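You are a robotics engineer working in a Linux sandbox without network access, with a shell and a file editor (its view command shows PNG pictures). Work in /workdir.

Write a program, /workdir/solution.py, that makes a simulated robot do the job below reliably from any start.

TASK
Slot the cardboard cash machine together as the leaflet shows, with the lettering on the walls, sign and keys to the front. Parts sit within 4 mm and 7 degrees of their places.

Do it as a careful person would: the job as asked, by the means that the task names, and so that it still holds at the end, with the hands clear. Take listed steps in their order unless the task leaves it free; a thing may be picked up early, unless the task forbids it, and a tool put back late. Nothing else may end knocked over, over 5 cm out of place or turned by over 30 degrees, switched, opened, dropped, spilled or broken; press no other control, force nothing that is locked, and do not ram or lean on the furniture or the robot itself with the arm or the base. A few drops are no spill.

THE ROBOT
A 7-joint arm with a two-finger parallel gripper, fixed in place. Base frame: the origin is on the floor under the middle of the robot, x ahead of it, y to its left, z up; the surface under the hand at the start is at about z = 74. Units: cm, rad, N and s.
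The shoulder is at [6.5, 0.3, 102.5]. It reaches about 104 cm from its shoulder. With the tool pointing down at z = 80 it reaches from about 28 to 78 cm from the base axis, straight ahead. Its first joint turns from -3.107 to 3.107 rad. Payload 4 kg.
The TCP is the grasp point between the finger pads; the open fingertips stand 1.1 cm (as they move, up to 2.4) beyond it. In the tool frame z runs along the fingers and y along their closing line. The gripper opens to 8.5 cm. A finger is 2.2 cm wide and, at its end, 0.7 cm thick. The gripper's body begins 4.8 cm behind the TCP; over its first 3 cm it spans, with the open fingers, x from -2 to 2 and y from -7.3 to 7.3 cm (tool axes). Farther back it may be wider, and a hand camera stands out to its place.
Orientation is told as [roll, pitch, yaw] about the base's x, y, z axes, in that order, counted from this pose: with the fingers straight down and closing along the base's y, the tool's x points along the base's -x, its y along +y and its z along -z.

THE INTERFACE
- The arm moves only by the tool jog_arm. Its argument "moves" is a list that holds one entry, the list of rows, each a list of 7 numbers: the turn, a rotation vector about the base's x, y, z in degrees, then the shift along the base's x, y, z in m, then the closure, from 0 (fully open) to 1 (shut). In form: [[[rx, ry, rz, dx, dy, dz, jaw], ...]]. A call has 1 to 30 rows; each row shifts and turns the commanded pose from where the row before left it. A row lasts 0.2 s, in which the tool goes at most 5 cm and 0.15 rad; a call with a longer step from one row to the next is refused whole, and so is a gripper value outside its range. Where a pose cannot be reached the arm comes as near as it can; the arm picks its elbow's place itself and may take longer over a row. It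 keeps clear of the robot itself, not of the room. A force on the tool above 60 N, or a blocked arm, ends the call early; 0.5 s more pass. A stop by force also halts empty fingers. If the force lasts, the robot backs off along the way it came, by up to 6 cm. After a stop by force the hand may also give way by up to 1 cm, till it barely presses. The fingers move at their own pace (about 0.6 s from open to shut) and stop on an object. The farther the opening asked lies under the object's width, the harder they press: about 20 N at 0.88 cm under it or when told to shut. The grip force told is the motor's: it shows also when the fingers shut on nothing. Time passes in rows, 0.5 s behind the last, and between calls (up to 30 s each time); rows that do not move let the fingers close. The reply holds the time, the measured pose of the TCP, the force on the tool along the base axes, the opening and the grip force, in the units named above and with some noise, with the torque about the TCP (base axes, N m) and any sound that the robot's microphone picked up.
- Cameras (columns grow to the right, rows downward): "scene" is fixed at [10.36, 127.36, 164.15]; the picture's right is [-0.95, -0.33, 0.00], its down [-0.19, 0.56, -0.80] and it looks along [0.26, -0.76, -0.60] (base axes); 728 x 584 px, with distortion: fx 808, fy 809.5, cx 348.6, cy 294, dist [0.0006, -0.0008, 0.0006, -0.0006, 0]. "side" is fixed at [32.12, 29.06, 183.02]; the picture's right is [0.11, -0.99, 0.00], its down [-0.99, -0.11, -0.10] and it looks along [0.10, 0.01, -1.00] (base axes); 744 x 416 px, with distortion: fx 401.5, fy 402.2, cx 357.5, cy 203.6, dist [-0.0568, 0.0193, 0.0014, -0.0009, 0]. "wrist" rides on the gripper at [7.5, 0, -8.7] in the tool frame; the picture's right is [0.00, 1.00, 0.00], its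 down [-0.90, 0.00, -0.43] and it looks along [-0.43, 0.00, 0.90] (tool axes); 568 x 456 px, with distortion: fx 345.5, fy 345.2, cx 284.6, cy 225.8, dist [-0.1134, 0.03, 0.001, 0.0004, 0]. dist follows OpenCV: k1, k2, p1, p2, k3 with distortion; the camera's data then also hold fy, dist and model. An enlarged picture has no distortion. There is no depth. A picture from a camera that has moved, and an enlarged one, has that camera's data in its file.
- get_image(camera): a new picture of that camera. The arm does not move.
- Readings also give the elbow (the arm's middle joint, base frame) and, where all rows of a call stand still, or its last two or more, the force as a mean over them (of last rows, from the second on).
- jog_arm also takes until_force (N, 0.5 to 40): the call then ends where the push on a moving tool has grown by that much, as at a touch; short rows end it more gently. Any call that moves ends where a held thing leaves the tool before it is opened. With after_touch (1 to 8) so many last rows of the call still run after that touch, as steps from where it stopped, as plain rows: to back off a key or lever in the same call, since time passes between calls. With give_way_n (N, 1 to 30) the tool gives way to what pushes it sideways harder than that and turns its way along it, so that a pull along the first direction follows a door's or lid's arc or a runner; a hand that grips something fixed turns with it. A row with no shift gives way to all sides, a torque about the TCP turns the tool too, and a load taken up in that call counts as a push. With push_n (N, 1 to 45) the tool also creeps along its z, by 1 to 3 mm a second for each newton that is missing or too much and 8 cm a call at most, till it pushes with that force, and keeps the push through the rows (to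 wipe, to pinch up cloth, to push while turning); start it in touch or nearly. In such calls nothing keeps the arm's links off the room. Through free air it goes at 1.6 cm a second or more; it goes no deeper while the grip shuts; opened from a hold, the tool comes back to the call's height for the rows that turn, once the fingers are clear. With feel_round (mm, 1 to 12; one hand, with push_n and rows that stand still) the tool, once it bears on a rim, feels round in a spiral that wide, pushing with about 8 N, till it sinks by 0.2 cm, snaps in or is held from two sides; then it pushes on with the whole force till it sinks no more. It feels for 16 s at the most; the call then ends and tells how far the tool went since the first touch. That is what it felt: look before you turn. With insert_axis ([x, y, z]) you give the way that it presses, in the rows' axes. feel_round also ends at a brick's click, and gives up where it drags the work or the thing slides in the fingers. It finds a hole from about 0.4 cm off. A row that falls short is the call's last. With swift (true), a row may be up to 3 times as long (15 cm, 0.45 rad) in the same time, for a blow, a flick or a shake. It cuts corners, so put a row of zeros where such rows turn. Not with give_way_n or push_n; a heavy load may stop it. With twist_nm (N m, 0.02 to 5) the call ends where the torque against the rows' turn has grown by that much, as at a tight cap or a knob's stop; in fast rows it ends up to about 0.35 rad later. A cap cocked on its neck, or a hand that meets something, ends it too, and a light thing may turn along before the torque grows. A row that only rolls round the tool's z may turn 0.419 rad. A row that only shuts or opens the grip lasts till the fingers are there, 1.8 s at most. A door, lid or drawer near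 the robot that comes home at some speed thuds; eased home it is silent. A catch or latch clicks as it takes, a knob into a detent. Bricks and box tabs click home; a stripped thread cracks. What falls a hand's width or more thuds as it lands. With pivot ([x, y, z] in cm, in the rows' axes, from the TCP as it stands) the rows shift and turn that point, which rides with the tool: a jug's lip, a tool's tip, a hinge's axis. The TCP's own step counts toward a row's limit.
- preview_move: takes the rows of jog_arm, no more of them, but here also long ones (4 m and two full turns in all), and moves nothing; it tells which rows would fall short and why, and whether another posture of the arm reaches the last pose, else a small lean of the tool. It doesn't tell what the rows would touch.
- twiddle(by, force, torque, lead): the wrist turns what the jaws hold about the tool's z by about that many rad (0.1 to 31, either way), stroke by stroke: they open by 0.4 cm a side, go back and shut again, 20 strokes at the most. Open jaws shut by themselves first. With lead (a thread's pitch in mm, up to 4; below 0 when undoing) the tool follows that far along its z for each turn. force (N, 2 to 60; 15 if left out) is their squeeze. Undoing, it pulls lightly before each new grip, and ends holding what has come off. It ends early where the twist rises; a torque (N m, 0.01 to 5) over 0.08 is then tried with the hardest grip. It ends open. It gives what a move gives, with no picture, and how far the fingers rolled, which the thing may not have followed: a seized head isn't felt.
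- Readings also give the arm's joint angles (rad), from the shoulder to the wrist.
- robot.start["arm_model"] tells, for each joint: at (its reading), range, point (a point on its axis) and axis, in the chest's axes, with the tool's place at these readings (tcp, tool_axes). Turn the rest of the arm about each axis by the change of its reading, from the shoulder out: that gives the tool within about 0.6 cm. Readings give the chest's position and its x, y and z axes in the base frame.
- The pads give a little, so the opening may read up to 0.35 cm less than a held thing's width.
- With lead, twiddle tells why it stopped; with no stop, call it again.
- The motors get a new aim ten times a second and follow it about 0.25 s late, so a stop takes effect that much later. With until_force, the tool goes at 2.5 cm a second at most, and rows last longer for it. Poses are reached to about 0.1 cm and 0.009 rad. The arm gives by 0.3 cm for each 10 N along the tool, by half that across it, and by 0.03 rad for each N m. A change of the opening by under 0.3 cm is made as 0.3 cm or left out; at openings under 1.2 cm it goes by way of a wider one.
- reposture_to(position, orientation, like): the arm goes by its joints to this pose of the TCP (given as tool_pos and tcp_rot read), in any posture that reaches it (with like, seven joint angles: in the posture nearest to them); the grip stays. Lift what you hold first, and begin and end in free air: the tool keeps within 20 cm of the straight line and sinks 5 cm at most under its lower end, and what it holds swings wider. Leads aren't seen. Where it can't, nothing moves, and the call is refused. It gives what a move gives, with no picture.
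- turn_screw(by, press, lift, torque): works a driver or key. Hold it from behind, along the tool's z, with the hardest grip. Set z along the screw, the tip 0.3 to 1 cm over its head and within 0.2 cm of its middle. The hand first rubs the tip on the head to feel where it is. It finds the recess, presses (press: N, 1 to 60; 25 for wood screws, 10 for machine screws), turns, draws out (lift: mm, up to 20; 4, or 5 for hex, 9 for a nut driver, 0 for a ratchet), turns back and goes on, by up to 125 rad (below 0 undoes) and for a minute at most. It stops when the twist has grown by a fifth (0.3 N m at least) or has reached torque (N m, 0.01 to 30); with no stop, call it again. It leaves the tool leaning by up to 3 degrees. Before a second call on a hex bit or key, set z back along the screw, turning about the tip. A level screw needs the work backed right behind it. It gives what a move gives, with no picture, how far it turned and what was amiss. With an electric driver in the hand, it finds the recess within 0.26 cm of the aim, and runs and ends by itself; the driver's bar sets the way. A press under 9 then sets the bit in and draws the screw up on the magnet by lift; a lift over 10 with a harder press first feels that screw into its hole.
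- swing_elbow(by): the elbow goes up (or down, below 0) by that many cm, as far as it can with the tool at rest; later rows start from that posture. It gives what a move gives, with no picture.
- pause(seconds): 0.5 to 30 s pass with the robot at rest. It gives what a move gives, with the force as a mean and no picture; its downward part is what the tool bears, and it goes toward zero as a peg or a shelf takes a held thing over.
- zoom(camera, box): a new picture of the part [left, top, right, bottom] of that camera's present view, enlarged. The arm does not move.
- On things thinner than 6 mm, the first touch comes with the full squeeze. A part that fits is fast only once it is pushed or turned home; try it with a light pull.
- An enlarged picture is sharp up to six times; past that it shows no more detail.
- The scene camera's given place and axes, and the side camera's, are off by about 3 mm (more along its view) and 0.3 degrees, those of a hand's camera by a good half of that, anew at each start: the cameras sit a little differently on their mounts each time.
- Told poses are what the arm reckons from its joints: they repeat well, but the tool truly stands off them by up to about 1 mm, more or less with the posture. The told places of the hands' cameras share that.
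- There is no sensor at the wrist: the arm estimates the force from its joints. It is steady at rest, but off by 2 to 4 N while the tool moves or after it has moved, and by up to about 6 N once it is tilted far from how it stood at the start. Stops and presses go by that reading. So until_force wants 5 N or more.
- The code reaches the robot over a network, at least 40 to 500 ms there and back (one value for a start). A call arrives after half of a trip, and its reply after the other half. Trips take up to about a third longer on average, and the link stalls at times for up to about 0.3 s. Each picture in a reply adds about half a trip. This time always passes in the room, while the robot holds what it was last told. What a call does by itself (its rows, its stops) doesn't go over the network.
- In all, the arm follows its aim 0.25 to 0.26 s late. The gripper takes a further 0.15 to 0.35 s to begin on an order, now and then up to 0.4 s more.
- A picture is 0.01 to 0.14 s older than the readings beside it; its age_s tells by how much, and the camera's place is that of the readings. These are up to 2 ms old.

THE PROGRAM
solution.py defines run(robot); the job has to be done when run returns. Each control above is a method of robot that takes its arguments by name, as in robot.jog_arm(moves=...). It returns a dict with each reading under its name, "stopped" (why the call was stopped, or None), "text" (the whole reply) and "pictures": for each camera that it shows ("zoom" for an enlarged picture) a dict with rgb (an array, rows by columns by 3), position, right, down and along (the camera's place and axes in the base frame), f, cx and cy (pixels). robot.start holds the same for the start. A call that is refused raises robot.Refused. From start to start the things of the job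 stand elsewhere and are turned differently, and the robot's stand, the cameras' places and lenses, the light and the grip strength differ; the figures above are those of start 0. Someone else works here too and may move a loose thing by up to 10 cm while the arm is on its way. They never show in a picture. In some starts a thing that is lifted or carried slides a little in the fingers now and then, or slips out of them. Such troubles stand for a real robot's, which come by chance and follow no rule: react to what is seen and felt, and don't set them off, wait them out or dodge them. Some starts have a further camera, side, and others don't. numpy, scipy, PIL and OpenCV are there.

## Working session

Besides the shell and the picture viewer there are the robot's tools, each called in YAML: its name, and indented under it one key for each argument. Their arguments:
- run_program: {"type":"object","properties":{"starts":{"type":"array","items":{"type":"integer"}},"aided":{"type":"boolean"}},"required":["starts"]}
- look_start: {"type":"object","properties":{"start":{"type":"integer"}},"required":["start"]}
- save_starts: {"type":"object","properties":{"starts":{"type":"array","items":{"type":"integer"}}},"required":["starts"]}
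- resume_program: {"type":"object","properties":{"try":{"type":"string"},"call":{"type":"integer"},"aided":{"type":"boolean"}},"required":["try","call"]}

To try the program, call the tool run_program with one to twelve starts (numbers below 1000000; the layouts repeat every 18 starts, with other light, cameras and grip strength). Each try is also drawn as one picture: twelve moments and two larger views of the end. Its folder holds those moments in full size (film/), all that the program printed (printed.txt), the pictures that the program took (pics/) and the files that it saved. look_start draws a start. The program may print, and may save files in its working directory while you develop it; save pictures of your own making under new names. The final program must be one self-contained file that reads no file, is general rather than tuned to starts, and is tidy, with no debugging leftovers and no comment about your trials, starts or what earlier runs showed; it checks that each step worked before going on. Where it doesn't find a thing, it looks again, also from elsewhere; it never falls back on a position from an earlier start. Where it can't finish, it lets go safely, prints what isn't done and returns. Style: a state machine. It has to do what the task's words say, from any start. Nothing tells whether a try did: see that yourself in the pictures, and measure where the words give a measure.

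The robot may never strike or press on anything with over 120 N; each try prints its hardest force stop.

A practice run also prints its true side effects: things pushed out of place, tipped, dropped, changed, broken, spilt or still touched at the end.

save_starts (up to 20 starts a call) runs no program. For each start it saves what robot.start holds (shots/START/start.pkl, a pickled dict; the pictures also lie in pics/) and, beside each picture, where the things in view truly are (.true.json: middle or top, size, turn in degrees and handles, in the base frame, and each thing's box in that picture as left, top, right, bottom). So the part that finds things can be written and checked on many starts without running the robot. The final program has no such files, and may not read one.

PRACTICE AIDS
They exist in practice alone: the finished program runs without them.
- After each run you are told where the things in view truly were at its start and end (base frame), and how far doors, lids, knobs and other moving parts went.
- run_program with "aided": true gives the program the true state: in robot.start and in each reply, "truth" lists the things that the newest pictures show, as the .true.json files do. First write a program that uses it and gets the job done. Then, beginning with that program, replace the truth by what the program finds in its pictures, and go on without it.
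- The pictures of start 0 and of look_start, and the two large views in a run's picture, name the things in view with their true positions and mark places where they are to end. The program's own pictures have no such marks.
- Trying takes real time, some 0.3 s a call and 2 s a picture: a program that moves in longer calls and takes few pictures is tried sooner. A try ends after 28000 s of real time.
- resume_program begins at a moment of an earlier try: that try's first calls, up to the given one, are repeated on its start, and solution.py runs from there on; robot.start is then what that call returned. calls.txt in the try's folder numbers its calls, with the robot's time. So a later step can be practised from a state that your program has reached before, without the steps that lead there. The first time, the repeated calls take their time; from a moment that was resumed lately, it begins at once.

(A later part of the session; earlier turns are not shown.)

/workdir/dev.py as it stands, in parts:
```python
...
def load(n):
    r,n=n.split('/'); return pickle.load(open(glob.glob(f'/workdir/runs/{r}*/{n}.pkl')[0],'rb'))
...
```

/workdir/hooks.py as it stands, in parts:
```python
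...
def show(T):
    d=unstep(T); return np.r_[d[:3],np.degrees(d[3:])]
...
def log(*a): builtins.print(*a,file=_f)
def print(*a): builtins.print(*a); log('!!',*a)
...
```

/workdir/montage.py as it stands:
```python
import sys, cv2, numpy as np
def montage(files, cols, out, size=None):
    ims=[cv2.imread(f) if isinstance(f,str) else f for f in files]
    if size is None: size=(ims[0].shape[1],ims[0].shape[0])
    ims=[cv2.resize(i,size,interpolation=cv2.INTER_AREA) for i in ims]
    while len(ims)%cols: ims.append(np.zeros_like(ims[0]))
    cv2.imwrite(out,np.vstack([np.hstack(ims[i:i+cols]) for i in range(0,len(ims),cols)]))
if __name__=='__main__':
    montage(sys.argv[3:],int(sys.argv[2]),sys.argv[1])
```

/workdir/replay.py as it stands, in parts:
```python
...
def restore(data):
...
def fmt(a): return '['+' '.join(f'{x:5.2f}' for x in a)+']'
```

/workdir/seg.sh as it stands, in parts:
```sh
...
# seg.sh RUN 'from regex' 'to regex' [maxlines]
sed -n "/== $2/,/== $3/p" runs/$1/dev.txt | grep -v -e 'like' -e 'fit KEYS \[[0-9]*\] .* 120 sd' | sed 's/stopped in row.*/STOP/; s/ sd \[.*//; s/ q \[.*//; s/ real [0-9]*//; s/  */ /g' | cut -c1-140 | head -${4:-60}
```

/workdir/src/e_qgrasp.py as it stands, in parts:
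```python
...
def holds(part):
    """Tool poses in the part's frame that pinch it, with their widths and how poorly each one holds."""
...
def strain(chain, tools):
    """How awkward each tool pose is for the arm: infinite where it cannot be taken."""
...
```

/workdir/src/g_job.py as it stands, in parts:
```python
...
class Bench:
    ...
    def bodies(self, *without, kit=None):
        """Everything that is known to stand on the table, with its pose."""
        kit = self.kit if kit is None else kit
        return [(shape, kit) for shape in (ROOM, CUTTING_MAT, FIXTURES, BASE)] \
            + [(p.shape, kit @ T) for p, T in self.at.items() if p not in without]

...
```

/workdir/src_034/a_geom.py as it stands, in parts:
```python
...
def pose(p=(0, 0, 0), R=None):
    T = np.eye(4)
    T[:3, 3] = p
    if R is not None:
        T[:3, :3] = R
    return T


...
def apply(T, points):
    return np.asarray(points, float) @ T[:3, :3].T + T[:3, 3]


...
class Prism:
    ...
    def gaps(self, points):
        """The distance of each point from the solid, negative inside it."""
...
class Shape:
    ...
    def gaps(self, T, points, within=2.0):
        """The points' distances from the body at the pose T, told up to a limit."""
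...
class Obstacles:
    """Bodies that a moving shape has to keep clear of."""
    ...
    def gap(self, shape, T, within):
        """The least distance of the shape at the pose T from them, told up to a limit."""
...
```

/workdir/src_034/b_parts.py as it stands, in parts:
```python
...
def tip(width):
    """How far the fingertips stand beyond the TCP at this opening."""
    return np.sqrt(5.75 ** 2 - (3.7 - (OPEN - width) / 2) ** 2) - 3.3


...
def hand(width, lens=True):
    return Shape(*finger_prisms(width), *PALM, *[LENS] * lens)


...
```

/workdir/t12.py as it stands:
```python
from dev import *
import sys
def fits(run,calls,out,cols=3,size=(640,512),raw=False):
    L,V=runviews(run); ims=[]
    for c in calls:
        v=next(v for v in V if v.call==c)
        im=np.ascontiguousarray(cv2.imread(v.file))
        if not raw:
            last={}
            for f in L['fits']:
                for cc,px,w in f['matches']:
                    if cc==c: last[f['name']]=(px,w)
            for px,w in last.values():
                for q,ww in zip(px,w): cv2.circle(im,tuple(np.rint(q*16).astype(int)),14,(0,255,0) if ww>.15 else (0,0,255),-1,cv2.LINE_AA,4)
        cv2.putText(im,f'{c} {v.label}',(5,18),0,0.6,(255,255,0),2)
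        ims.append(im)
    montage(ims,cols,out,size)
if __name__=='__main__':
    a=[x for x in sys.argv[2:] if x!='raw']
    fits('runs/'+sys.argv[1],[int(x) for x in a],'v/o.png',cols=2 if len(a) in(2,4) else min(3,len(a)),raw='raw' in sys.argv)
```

```bash
cd /workdir && cat t62.py; cat build.py; cat dev.py | head -40; grep -n '^== \|^!!\|find ' runs/034_start134/dev.txt | sed -n '/roof:plan/,$p' | sed 's/ real [0-9]*//; s/  */ /g' | cut -c1-150 | head -20;  grep -n '^== \|^!!\|find ' runs/035_start145/dev.txt | sed -n '/money:plan/,$p' | grep 'find\|drag' | sed 's/ real [0-9]*//; s/  */ /g' | cut -c1-150 | head -20; grep -n '^== \|^!!\|find ' runs/035_start143/dev.txt | sed -n '/front wall:plan/,$p' | grep 'find\|drag' | sed 's/ real [0-9]*//; s/  */ /g' | cut -c1-150 | head
```

```text
from replay import *
import time
for run in sys.argv[1:]:
    L=pickle.load(open(f'runs/{run}/log.pkl','rb')); S=L['states']
    for k,(call,label,data) in enumerate(S[:-1]):
        if label.endswith(':plan') and S[k+1][1].split(':')[1] in('approach','recover'):
            j=restore(data); j.drags=Counter(); j.robot=None; t=time.time()
            old=restore(S[k+1][2]).grasp
            try: j.plan()
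            except Setback as e: print(label,e); continue
            g=j.grasp
            f=lambda g:g and f"c{g.cost:.2f} w{g.width} o{g.opening:.1f} r{g.release:.1f} tcp{fmt(g.tool[:3,3])} z{fmt(g.tool[:3,2])}"
            same=old is not None and np.allclose(old.tool,g.tool,atol=0.06)
            print(f'{label:22s}','same' if same else f'{f(old)} -> {f(g)} {g.way if not g.width else ""}',f'{time.time()-t:.0f}s')
import glob,sys,pickle,base64
# build.py            -> final;  build.py dev [upto=N] [limit=S] [from=RUN:label[:nth]]
src=''.join(open(f).read() for f in sorted(glob.glob('/workdir/src/[a-y]_*.py')))
if sys.argv[1:2]==['dev']:
    o={}
    for a in sys.argv[2:]:
        k,v=a.split('=')
        if k=='from':
            run,label,*n=v.split('/'); L=pickle.load(open(glob.glob(f'/workdir/runs/{run}')[0]+'/log.pkl','rb'))
            call,label,data=[s for s in L['states'] if s[1]==label][int(n[0]) if n else 0]
            o.update(state=base64.b64encode(data).decode(),at=label.split(':')[1],call=call); print('resume',run,'call',call)
        elif k=='tail': o['tail']=v
        else: o[k]=int(v)
    src+='\n\nOPTIONS='+repr(o)+'\n'+open('/workdir/hooks.py').read()+(open(o['tail']).read() if 'tail' in o else '')
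else: src+=open('/workdir/src/z_run.py').read()
open('/workdir/solution.py','w').write(src)
compile(src,'solution.py','exec'); print(len(src.splitlines()),'lines')
import pickle,glob,os,time,json
for f in sorted(glob.glob('/workdir/src/[a-y]_*.py')): exec(compile(open(f).read(),f,'exec'))
np.set_printoptions(precision=3,suppress=True,linewidth=200)
from montage import montage

Fit.matches=[]
_peaks=Edges.peaks
def peaks(self,*a):
    self.last=_peaks(self,*a); return self.last
Edges.peaks=peaks
_settle=Fit.settle
def settle(self,sets,*a):
    r=_settle(self,sets,*a); self.matches=[(s.view,s.points,s.pixels+s.normals*s.last[0][:,None],s.normals,s.last[1]) for s in sets]; return r
Fit.settle=settle
def load(n):
    r,n=n.split('/'); return pickle.load(open(glob.glob(f'/workdir/runs/{r}*/{n}.pkl')[0],'rb'))
def show(T): 
    d=unstep(T); return np.r_[d[:3],np.degrees(d[3:])]
def draw(v,fits=(),shapes=()):
    im=np.ascontiguousarray(v.rgb[...,::-1]).clip(0,255).astype(np.uint8)
    for f in fits:
        for vv,p,px,n,w in f.matches:
            if vv is v:
                for q,ww in zip(v.project(apply(f.T,p)),w): cv2.circle(im,tuple(np.rint(q*16).astype(int)),14,(0,255,0) if ww>.15 else (0,0,255),-1,cv2.LINE_AA,4)
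    for s,T in shapes:
        P=apply(T,s.edges[:,0]); P=P[v.sees(P,[(s,T)])]
        for q in v.project(P): cv2.circle(im,tuple(np.rint(q*16).astype(int)),12,(255,255,0),-1,cv2.LINE_AA,4)
    return im
def ortho(views,o,u,v,ur,vr,s=40):
    import ortho as O
    return O.ortho([dict(rgb=w.rgb.clip(0,255).astype(np.uint8),w=w) for w in views],o,u,v,ur,vr,s,proj=lambda p,P:p['w'].project(P))
def picture(path):
    d=json.load(open(path[:-4]+'.json')); d['rgb']=cv2.imread(path)[...,::-1]; return d
def runviews(d):
    L=pickle.load(open(d+'/log.pkl','rb')); out=[]
    files=sorted(f for f in glob.glob(d+'/pics/*.png') if not os.path.basename(f).startswith('000')); files.sort(key=lambda f:int(os.path.basename(f).split('_')[0]))
    for f,m in zip(files,L['views']):
        v=View(picture(f)); v.T=m['T']; v.name=m['name']; v.call=m['call']; v.file=f; v.tool=m['tool']; v.label=m['label']
        v.hand=[(hand(round(m['width'],1),m['name']!='wrist'),m['tool'])]; out.append(v)
    return L,out
652:== roof:plan call 398
654:== roof:approach call 398
657:== roof:grip call 401
663:== roof:carry call 406
666:!! roof: it has slipped out of the fingers
667:== roof:recover call 409
669:== roof:choose call 410 mem 329
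670:== roof:scan call 410
675: find roof 5 [ -4.65 -23.72 -0.49 0.01 21.71 -0.02] [(1.22, -4.7, -23.7, -0.5), (1.22, -4.7, -23.7, -0.5), (1.22, -4.7, -23.7, -0.5)] 56s
676:== roof:plan call 422
677:== roof:inspect call 422
698:== roof:choose call 432 mem 450
699:== roof:plan call 432
771:!! roof: there is no way to take hold of it
772:== roof:recover call 432
774:== roof:choose call 433 mem 450
775:== roof:scan call 433
779: find roof 5 [ -4.64 -23.71 -0.49 -0.01 21.67 -0.05] [(1.21, -4.6, -23.7, -0.5), (0.39, -3.6, -18.2, 20.3)] 6s
780:== roof:plan call 444
781:== roof:inspect call 444
597: find money 5 [ -8.63 3.93 1.07 170.25 -0.17 54.59] [(0.96, -8.6, 3.9, 1.1), (0.96, -8.6, 3.9, 1.1), (0.96, -8.6, 3.9, 1.1)] 101s
694:== money:drag call 401
707: find money 5 [ -8.69 4.00 0.93 171.94 -0.15 51.69] [(0.98, -8.7, 4.0, 0.9), (0.12, -12.1, 5.5, 1.2)] 13s
788:== money:drag call 423
799: find money 5 [ -9.00 3.95 0.64 173.73 -1.83 40.21] [(0.98, -9.0, 3.9, 0.6), (0.09, -12.5, 2.7, 1.0)] 27s
881:== money:drag call 444
894: find money 5 [ -10.07 4.69 0.21 -176.56 9.34 -28.97] [(1.07, -10.1, 4.7, 0.2), (0.25, -10.1, 7.3, 0.4)] 25s
975:== money:drag call 466
989: find money 5 [ -10.08 4.68 0.30 -176.18 9.38 -28.35] [(1.02, -10.1, 4.7, 0.3), (0.09, -12.7, -0.4, 0.1)] 27s
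1071:== money:drag call 490
1084: find money 5 [ -10.36 4.78 0.16 -176.15 16.53 -26.36] [(1.08, -10.4, 4.8, 0.2), (0.12, -9.4, 9.8, 0.1)] 15s
1165:== money:drag call 512
1176: find money 5 [ -10.14 2.85 0.10 -174.32 15.05 -27.43] [(1.07, -10.1, 2.9, 0.1), (1.07, -10.1, 2.8, 0.2)] 13s
1259:== money:drag call 534
562: find front wall 5 [ -2.56 -29.26 0.08 -0.09 -78.70 0.18] [(1.11, -2.6, -29.3, 0.1), (1.11, -2.6, -29.3, 0.1), (1.11, -2.6, -29.3, 0.1)] 50s
657:== front wall:drag call 401
666: find front wall 5 [ -2.59 -29.27 0.06 0.01 -78.62 0.16] [(1.11, -2.6, -29.3, 0.1), (0.39, 0.7, -31.0, 0.1)] 31s
744:== front wall:drag call 419
753: find front wall 5 [ -2.59 -29.28 0.08 0.09 -78.64 0.25] [(1.09, -2.6, -29.3, 0.1), (0.38, 0.7, -26.9, 0.2)] 24s
831:== front wall:drag call 437
840: find front wall 5 [ -2.63 -29.44 0.04 0.51 -79.27 0.28] [(1.12, -2.6, -29.4, 0.0), (0.58, -2.6, -32.4, -0.1)] 24s
918:== front wall:drag call 455
927: find front wall 5 [ -2.62 -29.47 0.07 0.41 -79.40 0.25] [(1.1, -2.6, -29.5, 0.1), (0.45, 1.5, -29.5, 0.1)] 23s
1005:== front wall:drag call 473
```

```bash
cd /workdir && cat > t63.py <<'E'
from replay import *
import time
for run,name in (('034_start134','roof'),('035_start145','money'),('035_start143','front wall'),('035_start136','card sleeve')):
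    L=pickle.load(open(f'runs/{run}/log.pkl','rb')); S=L['states']; n=0
    for k,(call,label,data) in enumerate(S[:-1]):
        if label==name+':plan' and S[k+1][1].split(':')[1] in('approach','recover'):
            old=restore(S[k+1][2]).grasp
            if old is not None and old.width: continue
            n+=1
            if n>(5 if name=='money' else 1): break
            j=restore(data); b=j.bench; part=j.part; here=b.kit@b.at[part]
            tools,widths,costs=holds(part); ok=np.isfinite(strain(j.arm.chain,here@tools))
            obs=Obstacles(b.bodies(part)); both=Obstacles(b.bodies())
            tips = np.array([np.c_[np.full_like(widths, x), s * (widths / 2 + y), tip(widths) - z, np.ones_like(widths)] for x, y, z in ((0.75, 0.2, 0), (-0.75, 0.2, 0), (1.1, 0.6, 0.4), (-1.1, 0.6, 0.4)) for s in (-1, 1)])
            tips = np.einsum('nij,knj->nki', tools[:, :3], tips)
            idx=np.flatnonzero(ok); g=both.gaps(apply(here,tips[idx]),0.5).min(1)
            o=idx[np.argsort(-g)[:150]]
            r=[(min(both.gap(hand(round(min(widths[i]+0.6,8.5),1)),here@tools[i]@pose((0,0,-bk)),0.5) for bk in (0,1.5)),i) for i in o]
            r.sort(reverse=True)
            print(run,call,fmt(show(b.at[part])),'reach',ok.sum(),'tips',np.sort(g)[::-1][[0,10,100]].round(2),[(round(x,2),float(widths[i]),fmt(tools[i][:3,3]),fmt(tools[i][:3,2])) for x,i in r[:2]])
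E
OMP_NUM_THREADS=1 python t63.py 2>&1 | cut -c1-330; grep -n "class Obstacles" -A48 src/a_geom.py
```

```text
034_start134 432 [-4.65 -23.72 -0.49  0.01 21.71 -0.02] reach 5900 tips [0.14 0.13 0.11] [(np.float64(-0.0), 5.8, '[ 0.00  5.14  2.00]', '[ 0.00  0.13 -0.99]'), (np.float64(-0.0), 5.8, '[ 0.00  5.14  2.00]', '[ 0.00  0.13 -0.99]')]
035_start145 397 [-8.63  3.93  1.07 170.25 -0.17 54.59] reach 4568 tips [0.33 0.28 0.2 ] [(np.float64(0.3), 5.2, '[-2.93  0.00 -1.65]', '[-0.87  0.00  0.50]'), (np.float64(0.3), 5.2, '[-2.93  0.00 -1.65]', '[-0.87  0.00  0.50]')]
035_start145 419 [-8.69  4.00  0.93 171.94 -0.15 51.69] reach 4644 tips [0.36 0.28 0.2 ] [(np.float64(0.3), 5.2, '[-2.56  0.00 -1.50]', '[-0.92  0.00  0.38]'), (np.float64(0.3), 5.2, '[-2.93  0.00 -1.65]', '[-0.87  0.00  0.50]')]
035_start145 439 [-9.00  3.95  0.64 173.73 -1.83 40.21] reach 4612 tips [0.5  0.28 0.2 ] [(np.float64(0.3), 5.2, '[-2.05  0.00 -1.71]', '[-0.92  0.00  0.38]'), (np.float64(0.3), 5.2, '[-3.24  0.00 -1.78]', '[-0.79  0.00  0.61]')]
035_start145 462 [-10.07  4.69  0.21 -176.56  9.34 -28.97] reach 4672 tips [0.5  0.32 0.2 ] [(np.float64(0.3), 5.2, '[-0.70  0.00 -0.99]', '[-0.26  0.00  0.97]'), (np.float64(0.3), 5.2, '[-0.70  0.00 -0.99]', '[-0.26  0.00  0.97]')]
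035_start145 485 [-10.08  4.68  0.30 -176.18  9.38 -28.35] reach 4676 tips [0.5  0.37 0.2 ] [(np.float64(0.3), 5.2, '[-3.22  0.00 -1.56]', '[-0.50  0.00  0.87]'), (np.float64(0.3), 5.2, '[-3.22  0.00 -1.56]', '[-0.50  0.00  0.87]')]
035_start143 397 [-2.56 -29.26  0.08 -0.09 -78.70  0.18] reach 4274 tips [0.2 0.2 0.2] [(np.float64(-0.26), 6.0, '[ 1.75  2.24  0.00]', '[-0.50  0.87  0.00]'), (np.float64(-0.66), 6.0, '[ 1.97 -5.85  0.00]', '[-0.71  0.71  0.00]')]
035_start136 129 [-2.65 -5.16  1.65 125.48  0.45 -0.11] reach 3208 tips [0.5  0.5  0.26] [(np.float64(0.3), 6.2, '[ 0.00  1.20 -2.99]', '[ 0.00 -0.87 -0.50]'), (np.float64(0.3), 6.2, '[ 0.00  1.55 -2.79]', '[ 0.00 -0.87 -0.50]')]
287:class Obstacles:
288-    """Bodies that a moving shape has to keep clear of."""
289-
290-    def __init__(self, bodies):
291-        self.bodies = list(bodies)
292-        self.points = Group(self.bodies).edges[:, 0]
293-        corners = [apply(T, shape.corners) for shape, T in self.bodies]
294-        self.low, self.high = (np.array([f(c, 0) for c in corners]) for f in (np.min, np.max))
295-
296-    def gap(self, shape, T, within):
297-        """The least distance of the shape at the pose T from them, told up to a limit."""
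298-        corners = apply(T, shape.corners)
299-        low, high = corners.min(0) - within, corners.max(0) + within
300-        near = self.points[((self.points > low) & (self.points < high)).all(1)]
301-        gap = shape.gaps(T, near, within).min(initial=within)
302-        for i in np.flatnonzero(((self.high > low) & (self.low < high)).all(1)):
303-            body, at = self.bodies[i]
304-            gap = min(gap, body.gaps(at, corners, within).min())
305-        return gap
306-
307-    def gaps(self, points, within):
308-        """The points' distances from them, told up to a limit."""
309-        flat = points.reshape(-1, 3)
310-        return np.min([shape.gaps(T, flat, within) for shape, T in self.bodies], 0).reshape(points.shape[:-1])
```

```bash
cd /workdir && python - <<'E'
import pickle
L=pickle.load(open('runs/035_start145/log.pkl','rb'))
print([(v['call'],v['name'][0],v['label'][-8:]) for v in L['views'] if 365<v['call']<470])
E
grep -n 'money:grip' -A14 runs/035_start145/dev.txt | cut -c1-150 | head -20
```

```text
[(375, 'w', 'ney:scan'), (376, 's', 'ney:scan'), (381, 'w', 'ney:scan'), (384, 'w', 'ney:scan'), (385, 's', 'ney:scan'), (389, 'w', ':inspect'), (393, 'w', ':inspect'), (396, 'w', ':inspect'), (397, 's', ':inspect'), (400, 'w', 'approach'), (401, 's', 'approach'), (408, 'w', 'ney:scan'), (409, 's', 'ney:scan'), (414, 'w', 'ney:scan'), (418, 'w', 'ney:scan'), (419, 's', 'ney:scan'), (422, 'w', 'approach'), (423, 's', 'approach'), (430, 'w', 'ney:scan'), (431, 's', 'ney:scan'), (434, 'w', 'ney:scan'), (438, 'w', 'ney:scan'), (439, 's', 'ney:scan'), (443, 'w', 'approach'), (444, 's', 'approach'), (451, 'w', 'ney:scan'), (452, 's', 'ney:scan'), (457, 'w', 'ney:scan'), (461, 'w', 'ney:scan'), (462, 's', 'ney:scan'), (465, 'w', 'approach'), (466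, 's', 'approach')]
577:== money:grip call 363 real 1559
578-   364 jog 1 t 775.7 [36.88, 36.27, 80.06] F [-0.6, 0.4, 0.6] w 8.53 0.0 2s 
579-   365 jog 8 un=7 t 778.3 [36.85, 36.2, 76.77] F [-0.3, -0.8, 1.2] w 8.53 0.1 3s 
580-   366 jog 2 un=7 t 779.7 [36.87, 36.15, 76.33] F [0.4, -0.8, 1.3] w 8.53 0.0 1s 
581-   367 jog 1 t 781.8 [36.86, 36.15, 76.35] F [-0.2, -0.7, 1.5] w 7.99 19.5 3s 
582-   368 jog 3 t 783.5 off [-16.03   4.09  -3.23] rot [-0.26 -0.40  1.53] F [0.0, 0.0, 0.4] w 7.99 19.3 4s 
583-== money:carry call 368 real 1572
584-   DROP at 0.75
585-   370 jog 7 t 786.5 off [ 0.02 -0.00  4.71] rot [0.08 0.18 0.15] F [0.7, 1.1, 0.2] w 8.53 0.1 4s 
586-   371 pau  se=1 t 788.5 off [-0.02 -0.06  4.73] rot [0.08 0.01 0.04] F [0.2, 0.7, 0.8] w 8.53 0.0 q [0.9, 0.8, 0.6, 1.3, 2.7, -1.1, -1.8] 2s 
587-!! money: it has slipped out of the fingers
588-== money:recover call 371 real 1579
589-   372 jog 4 t 790.4 [52.92, 32.05, 90.08] F [-0.4, -0.4, 0.4] w 8.53 0.0 1s 
590-== money:choose call 372 real 1581 mem 332
591-== money:scan call 372 real 1581
```

```bash
cd /workdir && python - <<'E'
import pickle
L=pickle.load(open('runs/035_start145/log.pkl','rb'))
print([(v['call'],v['name'][0],v['label'][-8:]) for v in L['views'] if 350<v['call']<366])
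E
python t12.py 035_start145 363 400 465 466 raw
```

```text
[(352, 'w', 'er:align'), (353, 's', 'er:align'), (358, 'w', 'r:verify'), (359, 's', 'r:verify'), (362, 'w', 'approach'), (363, 's', 'approach')]
```

View /workdir/v/o.png

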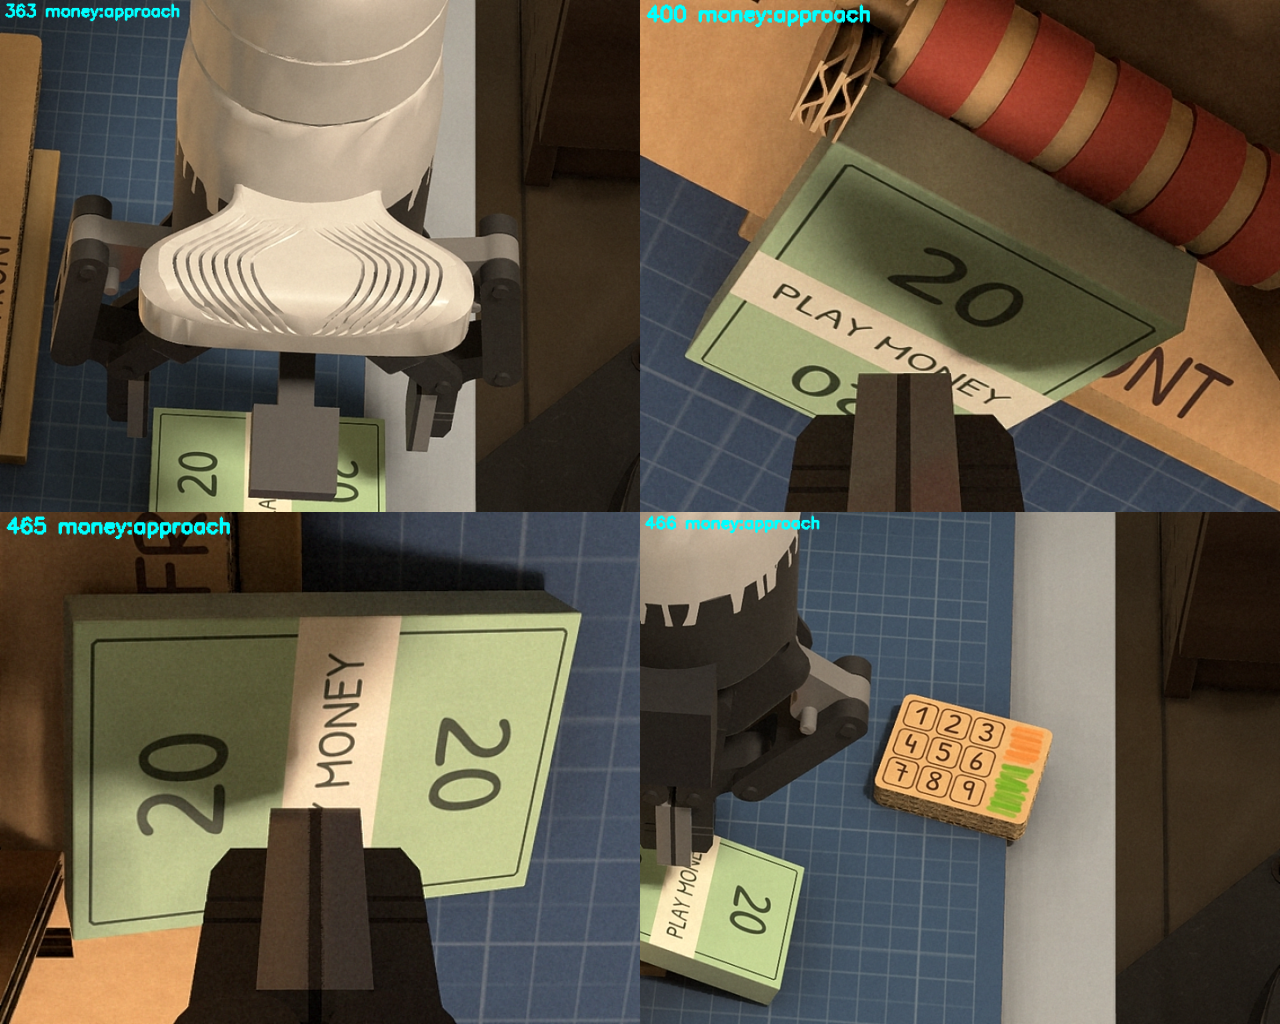

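```bash
cd /workdir && grep -n '^== \|^!!\|find \|DROP\|fit MONEY\|seated' runs/035_start142/dev.txt | sed -n '/seated money/,$p' | grep -v ':choose\|:approach\|:grip\|:carry\|:release\|:recover\|:plan\|:insert\|:align\|:verify' | sed 's/ real [0-9]*//; s/ sd \[.*//; s/  */ /g' | cut -c1-170 | head -70
```

```text
474: seated money [ 0.11 -0.18 -0.00 -0.26 -0.09 179.92]
489: DROP at 0.41
492:!! right side wall: it has slipped out of the fingers
496:== right side wall:scan call 333
500: find right side wall 5 [-0.73 13.46 1.14 98.47 51.44 40.31] [(0.96, -0.7, 13.5, 1.1), (0.96, -0.7, 13.5, 1.1), (0.96, -0.7, 13.5, 1.1)] 55s
502:== right side wall:inspect call 344
514: fit MONEY [347, 350, 353, 354] [-0.14 0.00 0.07 0.08 0.20 0.22] 0.99/0.72 657
598: seated right side wall [-0.03 -0.07 0.05 -0.02 -0.25 0.00]
608:!! left side wall: it has been shifted
613:== left side wall:inspect call 406
626: fit MONEY [410, 413, 416, 417] [-0.14 0.02 0.05 -0.01 0.25 0.10] 1.00/0.72 657
643: DROP at 0.97
646:!! left side wall: it has slipped out of the fingers
650:== left side wall:scan call 431
654: find left side wall 5 [ 1.41 8.41 2.76 72.30 26.43 3.71] [(1.1, 1.4, 8.4, 2.8), (1.1, 1.4, 8.4, 2.8), (1.1, 1.4, 8.4, 2.8)] 133s
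656:== left side wall:inspect call 442
668: fit MONEY [445, 448, 451, 452] [-0.15 0.00 0.06 -0.06 0.26 0.08] 1.00/0.72 657
677:== left side wall:drag call 456
682:== left side wall:scan call 459
686: find left side wall 5 [ 1.55 8.62 2.52 71.93 28.16 7.27] [(1.12, 1.5, 8.6, 2.5), (0.3, -0.0, 11.8, 2.0)] 21s
779: seated left side wall [-0.01 -0.01 -0.08 -0.30 -0.22 0.09]
816: seated front wall [-0.15 0.05 0.18 0.71 -0.70 0.50]
857: seated back wall [ 0.06 -0.02 -0.06 0.01 0.21 0.04]
892: seated screen [ 0.06 0.02 0.02 0.19 0.44 -0.02]
1000:!! deck: it does not go in
1002:== deck:put_back call 656
1021:== deck:inspect call 666
1033: fit MONEY [669, 672, 675, 676] [-0.41 0.28 -0.04 -0.45 0.47 0.42] 0.56/0.30 592
1034: fit MONEY [669, 672, 675, 676] [ 0.11 0.19 0.00 0.29 -0.31 0.10] 0.54/0.29 583
1049:!! deck: the deck is not where it was
1053:== deck:scan call 682
1058: find deck 5 [ 5.55 28.53 -0.13 -1.23 -1.37 -1.53] [(1.15, 5.6, 28.5, -0.1), (1.15, 5.6, 28.5, -0.1), (1.15, 5.6, 28.5, -0.1)] 31s
1060:== deck:inspect call 694
1072: fit MONEY [697, 700, 703, 704] [-0.39 0.32 -0.07 -1.81 0.41 0.43] 0.57/0.32 590
1073: fit MONEY [697, 700, 703, 704] [ 0.14 0.13 -0.16 0.14 0.18 -0.22] 0.56/0.30 579
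1184:!! deck: it does not go in
1186:== deck:put_back call 769
1206:== deck:inspect call 780
1219: fit MONEY [783, 786, 790, 791] [-0.41 0.31 -0.02 1.81 1.32 0.78] 0.63/0.33 593
1220: fit MONEY [783, 786, 790, 791] [ 0.09 0.27 0.11 0.20 -0.46 -0.06] 0.51/0.29 589
1235:!! deck: the deck is not where it was
1239:== deck:scan call 796
1243: find deck 5 [ 5.13 28.45 -0.07 -0.36 0.22 -4.18] [(1.07, 5.1, 28.4, -0.1), (1.07, 5.1, 28.4, -0.1), (1.07, 5.1, 28.4, -0.1)] 35s
1245:== deck:inspect call 807
1257: fit MONEY [810, 813, 816, 817] [-0.44 0.33 -0.08 -3.32 1.47 0.23] 0.61/0.33 594
1258: fit MONEY [810, 813, 816, 817] [ 0.06 0.21 0.01 0.33 -0.32 0.17] 0.47/0.29 583
1264:!! money: it is no longer in its place
1357: fit MONEY [820] [-0.01 -0.10 -0.02 -0.01 0.09 -0.38] 1.00/0.50 1
1358: fit MONEY [820] [-0.00 -0.17 -0.01 0.04 -0.07 -0.65] 1.00/0.62 1
1359: fit MONEY [820] [-0.01 0.00 0.00 0.00 -0.00 -0.00] 1.00/0.62 1
1362:!! money: the money is not where it was
1366:== money:scan call 822
1370: find money 5 None [(0.24, 4.7, -0.1, 6.4), (0.16, -9.9, -1.4, 3.9), (0.12, -2.4, -4.5, 5.4)] 34s
1376: find money 12 None [(0.49, -12.6, 4.1, -1.9), (0.42, -1.4, 2.7, 3.3), (0.42, -9.8, -1.4, 3.8)] 42s
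1383: find money 20 None [(0.5, -5.6, 2.9, 10.4), (0.47, -4.6, 3.9, 5.8), (0.46, -4.6, 4.0, 5.7)] 41s
1390: find money 28 [-5.61 2.92 10.32 -1.78 96.15 -2.01] [(0.51, -5.6, 2.9, 10.3), (0.47, -4.6, 3.9, 5.8), (0.47, -4.6, 3.9, 5.8)] 73s
1392:== money:inspect call 890
1501: fit MONEY [903] [-0.06 0.12 0.10 -0.11 -0.45 0.21] 0.74/0.43 113
1502: fit MONEY [903] [ 0.11 -0.09 -0.27 -0.26 -7.45 -4.11] 0.87/0.62 121
1503: fit MONEY [903] [ 0.08 0.03 -0.00 -0.00 0.02 -0.16] 0.88/0.62 121
1506:!! money: the money is not where it was
1510:== money:scan call 905
1514: find money 5 None [(0.19, -5.7, 2.9, 10.4), (0.15, -9.8, 6.1, 3.8), (0.13, -10.8, 7.2, 4.2)] 30s
1520: find money 12 None [(0.46, -9.8, -0.3, 3.2), (0.44, -8.7, 5.6, 4.5), (0.44, -8.7, 5.6, 4.4)] 32s
1527: find money 20 None [(0.52, -5.6, 3.0, 10.3), (0.5, -5.6, 2.9, 10.2), (0.48, -5.5, 4.3, 10.0)] 47s
1535: find money 28 [ -5.61 2.91 10.27 119.12 -3.83 -131.92] [(0.51, -5.6, 2.9, 10.3), (0.48, -5.6, 2.9, 10.2), (0.48, -5.5, 4.3, 10.0)] 48s
```

```bash
cd /workdir && grep -n '^!!\|find \|DROP\|sway\|seated\|side wall:\(insert\|align\)' runs/035_start137/dev.txt | sed -n '/seated right side/,$p' | sed 's/ real [0-9]*//; s/ sd \[.*//; s/  */ /g' | cut -c1-170 | head -60; grep -n 'find ' runs/035_start138/dev.txt | sed 's/  */ /g' | cut -c1-200
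```

```text
523: seated right side wall [-0.19 -0.08 0.13 0.19 -0.21 0.19]
542:== left side wall:align call 376
548:== left side wall:insert call 378
558: seated left side wall [-0.21 0.02 0.10 -0.11 0.11 0.31]
575: DROP at 0.7
578:!! front wall: it has slipped out of the fingers
586: find front wall 5 [ -4.39 -10.95 7.57 45.42 0.25 0.48] [(0.89, -4.4, -11.0, 7.6), (0.8, -4.4, -11.0, 7.5), (0.8, -4.4, -11.0, 7.5)] 126s
627:!! front wall: a side wall leans
677:== right side wall:align call 464
683:== right side wall:insert call 466
693:!! right side wall: it does not sit in its place
725:== right side wall:align call 491
731:== right side wall:insert call 493
741:!! right side wall: it does not sit in its place
773:== right side wall:align call 518
779:== right side wall:insert call 520
789:!! right side wall: it does not sit in its place
821:== right side wall:align call 545
827:== right side wall:insert call 547
838: seated right side wall [-0.01 0.03 -0.00 -1.08 -0.38 -0.15]
864: sway [-0.03 -0.06 -0.00] [-0.16 -1.55]
865:!! front wall: it has slid too far in the fingers
927:!! front wall: a side wall leans
976:== right side wall:align call 635
982:== right side wall:insert call 637
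992:!! right side wall: it does not sit in its place
1024:== right side wall:align call 662
1030:== right side wall:insert call 664
1041:!! right side wall: it does not sit in its place
1073:== right side wall:align call 690
1079:== right side wall:insert call 692
1089:!! right side wall: it does not sit in its place
1121:== right side wall:align call 717
1127:== right side wall:insert call 719
1137: seated right side wall [-0.04 0.00 -0.02 -0.75 -0.31 0.03]
1162:!! front wall: a side wall leans
1218:== right side wall:align call 771
1224:== right side wall:insert call 773
1234:!! right side wall: it does not sit in its place
1266:== right side wall:align call 798
1276:== right side wall:insert call 800
1287:!! right side wall: it does not sit in its place
1291:!! GIVEN UP right side wall
1292:!! GIVEN UP front wall
1293:!! GIVEN UP back wall
1294:!! GIVEN UP screen
1295:!! GIVEN UP deck
1296:!! GIVEN UP card
1297:!! GIVEN UP key block
1298:!! GIVEN UP roof
1299:!! GIVEN UP sign
20: find battery 7 [-21.32 -31.10 0.58 0.00 0.00 -50.69] [(0.96, -21.3, -31.1, 0.6), (0.96, -21.3, -31.1, 0.6), (0.96, -21.3, -31.1, 0.6)] 26s
21: find motor 7 [-17.32 -13.08 -0.84 0.00 0.00 166.03] [(1.02, -17.3, -13.1, -0.8), (1.01, -17.3, -13.1, -0.8), (1.01, -17.3, -13.1, -0.8)] 21s
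22: find receipt roll 7 [-15.13 6.23 -0.30 0.00 0.00 156.98] [(1.05, -15.1, 6.2, -0.2), (1.05, -15.1, 6.2, -0.2), (1.04, -15.1, 6.2, -0.2)] 16s
23: find card sleeve 7 [ -16.25 -36.80 0.90 0.00 -0.00 -161.55] [(0.98, -16.2, -36.8, 0.9), (0.98, -16.2, -36.8, 0.9), (0.97, -16.2, -36.8, 0.9)] 18s
24: find money 7 [-22.03 4.73 -1.24 -10.48 -11.29 87.63] [(1.15, -22.0, 4.7, -1.2), (1.15, -22.0, 4.7, -1.2), (1.14, -22.0, 4.7, -1.2)] 15s
25: find key block 7 [-20.31 -26.00 -1.20 0.00 -0.00 -89.94] [(1.07, -20.3, -26.0, -1.0), (1.06, -20.3, -26.0, -1.0), (1.06, -20.3, -26.0, -1.0)] 11s
184: find card sleeve 5 [ -4.88 -18.07 0.55 -52.49 91.75 -120.81] [(1.04, -4.9, -18.1, 0.6), (1.04, -4.8, -18.1, 0.6), (1.04, -4.8, -18.1, 0.6)] 86s
327: find left bearer 5 None [(0.82, -0.9, 14.1, 1.2), (0.81, -1.8, 6.8, 1.6), (0.79, -1.3, 14.9, 2.1)] 82s
333: find left bearer 12 None [(0.83, -1.0, 14.1, 1.2), (0.79, -1.8, 6.8, 1.7), (0.79, -1.3, 14.8, 2.0)] 74s
```

```bash
cd /workdir && sed -n '586,742p' runs/035_start137/dev.txt | grep -v 'like\|choose_grasp None' | grep '==\|SIDE\|FRONT\|!!\|choose_grasp\|off' | sed 's/stopped in row.*/STOP/; s/ sd \[.*//; s/ q \[.*//; s/ real [0-9]*//; s/  */ /g' | cut -c1-150 | head -100
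```

```text
== front wall:plan call 410
== front wall:inspect call 410
 fit SIDE [413, 416, 419, 420] [ 0.28 0.36 -0.22 -4.99 0.69 1.99] 0.79/0.42 948
 fit SIDE [413, 416, 419, 420] [ 0.28 -0.03 -0.18 0.01 -0.23 -0.17] 0.97/0.62 1018
== front wall:choose call 420 mem 443
== front wall:plan call 420
 choose_grasp c1.14 w0.6 o1.6 r1.7 tcp[ 0.00 -2.72 2.56] z[ 0.00 -0.00 -1.00] cam[ 0.00 -1.00 0.00] 1s
== front wall:approach call 420
 fit FRONT [423] [-0.10 -0.14 -0.02 -0.50 -0.36 0.24] 0.99/0.69 128
== front wall:grip call 424
 429 jog 2 t 748.0 off [ 2.12 -8.94 7.13] rot [44.80 -0.04 0.85] F [0.7, -0.4, -1.0] w 0.59 27.8 3s 
== front wall:carry call 429
 431 jog 14 t 751.5 off [-0.01 0.04 19.27] rot [-0.29 0.01 -0.09] F [1.7, 0.1, 1.6] w 0.59 28.3
 432 jog 25 un=8 t 757.1 off [-0.01 0.03 7.31] rot [-0.23 -0.27 -0.08] F [1.4, -0.1, -0.5] w 0.59 27.8 10s 
== front wall:align call 432
 fit FRONT [433, 434] [-0.02 0.06 0.00 0.80 0.19 0.43] 0.97/0.67 329
 fit FRONT [433, 434] [-0.00 -0.20 -0.17 0.77 0.23 0.34] 0.97/0.68 337
 fit FRONT [433, 434] [-0.01 0.00 -0.01 0.04 0.05 0.07] 0.96/0.67 338
 fit SIDE [433, 434] [-0.10 0.61 -0.03 -5.00 -0.27 0.07] 0.94/0.57 472
 fit SIDE [433, 434] [-0.10 -0.01 -0.02 0.00 -0.02 0.18] 0.95/0.59 167
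!! front wall: a side wall leans
== front wall:recover call 434
== front wall:put_back call 434
 435 jog 1 t 761.1 off [-0.05 0.12 7.34] rot [ 0.48 -0.15 0.31] F [1.3, 0.4, -0.8] w 0.59 27.8 5s 
== front wall:carry call 435
 437 jog 12 t 764.4 off [-0.04 0.10 6.12] rot [0.20 0.29 0.31] F [1.2, -0.2, 1.9] w 0.59 28.4
 438 jog 8 un=8 t 766.5 off [ 0.04 -0.00 2.17] rot [ 0.37 -0.08 -0.16] F [2.2, -1.2, 1.3] w 0.59 27.8 4s 
== front wall:align call 438
 fit FRONT [439, 440] [-0.01 0.00 0.04 0.63 -0.08 0.04] 0.96/0.68 340
 fit FRONT [439, 440] [-0.01 -0.21 0.08 0.60 -0.10 0.01] 0.97/0.68 342
 fit FRONT [439, 440] [ 0.00 -0.00 0.00 -0.00 -0.06 -0.01] 0.96/0.67 342
== front wall:insert call 440
 441 jog 2 un=8 t 769.6 off [ 0.02 -0.06 1.49] rot [-0.04 -0.21 -0.27] F [1.4, -1.1, 2.7] w 0.59 28.4 4s 
 442 jog 12 un=6 t 772.8 off [0.04 0.00 0.26] rot [-0.05 -0.00 -0.13] F [1.3, -2.1, 2.0] w 0.59 27.7 8s STOP
 443 jog 4 un=8 t 774.1 off [0.08 0.09 0.09] rot [ 0.47 -0.28 -0.12] F [1.1, -3.0, 7.3] w 0.59 27.8 5s 
== front wall:release call 443
 444 jog 1 t 776.3 off [0.05 0.00 0.12] rot [ 0.47 -0.28 -0.12] F [0.4, 0.3, 1.1] w 1.61 0.0 6s 
== front wall:choose call 445 mem 443
== right side wall:plan call 445
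== right side wall:inspect call 445
 fit SIDE [449, 452, 455, 456] [ 0.19 0.04 -0.09 -0.09 -0.12 0.04] 0.96/0.61 1024
== right side wall:choose call 456 mem 443
== right side wall:plan call 456
 choose_grasp c1.76 w0.6 o1.6 r1.7 tcp[2.82 0.00 6.86] z[ 0.26 0.00 -0.97] cam[0.97 0.00 0.26] 2s
== right side wall:approach call 456
 fit SIDE [459] [ 0.03 0.13 -0.06 0.03 0.08 -0.19] 0.92/0.56 144
 fit FRONT [460] [-0.06 0.03 0.17 0.66 -0.11 -0.09] 0.98/0.67 120
== right side wall:grip call 460
== right side wall:align call 464
 fit SIDE [465, 466] [-0.03 -0.02 0.09 0.02 0.26 0.12] 0.95/0.58 359
 fit SIDE [465, 466] [-0.01 -0.02 0.33 -0.03 0.21 0.05] 0.94/0.58 357
 fit SIDE [465, 466] [ 0.00 -0.00 0.00 0.00 -0.02 0.01] 0.92/0.57 357
== right side wall:insert call 466
 467 jog 4 un=8 t 816.9 off [-0.03 0.08 0.06] rot [0.10 0.12 0.07] F [-0.5, 0.7, -0.6] w 0.59 27.7 14s 
 468 jog 3 un=6 t 818.3 off [-0.05 -0.01 -0.07] rot [ 0.16 0.00 -0.03] F [1.1, 1.9, -0.3] w 0.59 28.3 7s STOP
== right side wall:release call 468
 469 jog 1 t 819.5 off [ 0.06 0.03 -0.08] rot [ 0.16 -0.05 0.09] F [0.2, 0.8, -2.1] w 1.67 0.0 4s 
== right side wall:verify call 470
 fit SIDE [471, 472] [ 0.14 0.22 -0.16 -4.17 0.45 0.87] 0.87/0.52 390
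!! right side wall: it does not sit in its place
== right side wall:recover call 472
== right side wall:choose call 473 mem 443
== right side wall:plan call 473
== right side wall:inspect call 473
 fit SIDE [476, 479, 482, 483] [ 0.17 0.03 -0.10 -0.11 -0.15 0.12] 0.97/0.61 1025
== right side wall:choose call 483 mem 443
== right side wall:plan call 483
 choose_grasp c1.75 w0.6 o1.6 r1.7 tcp[2.82 0.00 6.86] z[ 0.26 0.00 -0.97] cam[0.97 0.00 0.26] 1s
== right side wall:approach call 483
 fit SIDE [486] [-0.19 0.43 0.05 -1.10 0.00 -1.41] 0.94/0.54 124
 fit FRONT [487] [-0.00 0.05 0.16 0.08 -0.39 -0.87] 0.95/0.66 120
== right side wall:grip call 487
== right side wall:align call 491
 fit SIDE [492, 493] [ 0.11 -0.01 0.05 0.23 -0.51 0.46] 0.82/0.52 360
 fit SIDE [492, 493] [ 0.09 -0.01 0.28 0.26 -0.40 0.47] 0.92/0.56 358
 fit SIDE [492, 493] [0.00 0.01 0.03 0.21 0.01 0.18] 0.92/0.57 359
== right side wall:insert call 493
 494 jog 3 un=8 t 857.2 off [-0.06 -0.05 0.08] rot [-0.08 0.32 0.07] F [-2.1, 2.4, 0.4] w 0.59 27.4 11s 
 495 jog 3 un=6 t 858.6 off [-0.03 -0.01 0.05] rot [-0.14 0.10 0.06] F [-0.9, 2.3, -0.6] w 0.59 28.2 5s STOP
== right side wall:release call 495
 496 jog 1 t 859.8 off [0.08 0.04 0.06] rot [-0.14 0.10 0.06] F [0.1, 2.3, -1.3] w 1.67 0.0 4s 
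== right side wall:verify call 497
 fit SIDE [498, 499] [ 0.07 0.31 -0.17 -2.71 1.08 0.35] 0.86/0.50 414
!! right side wall: it does not sit in its place
== right side wall:recover call 499
```

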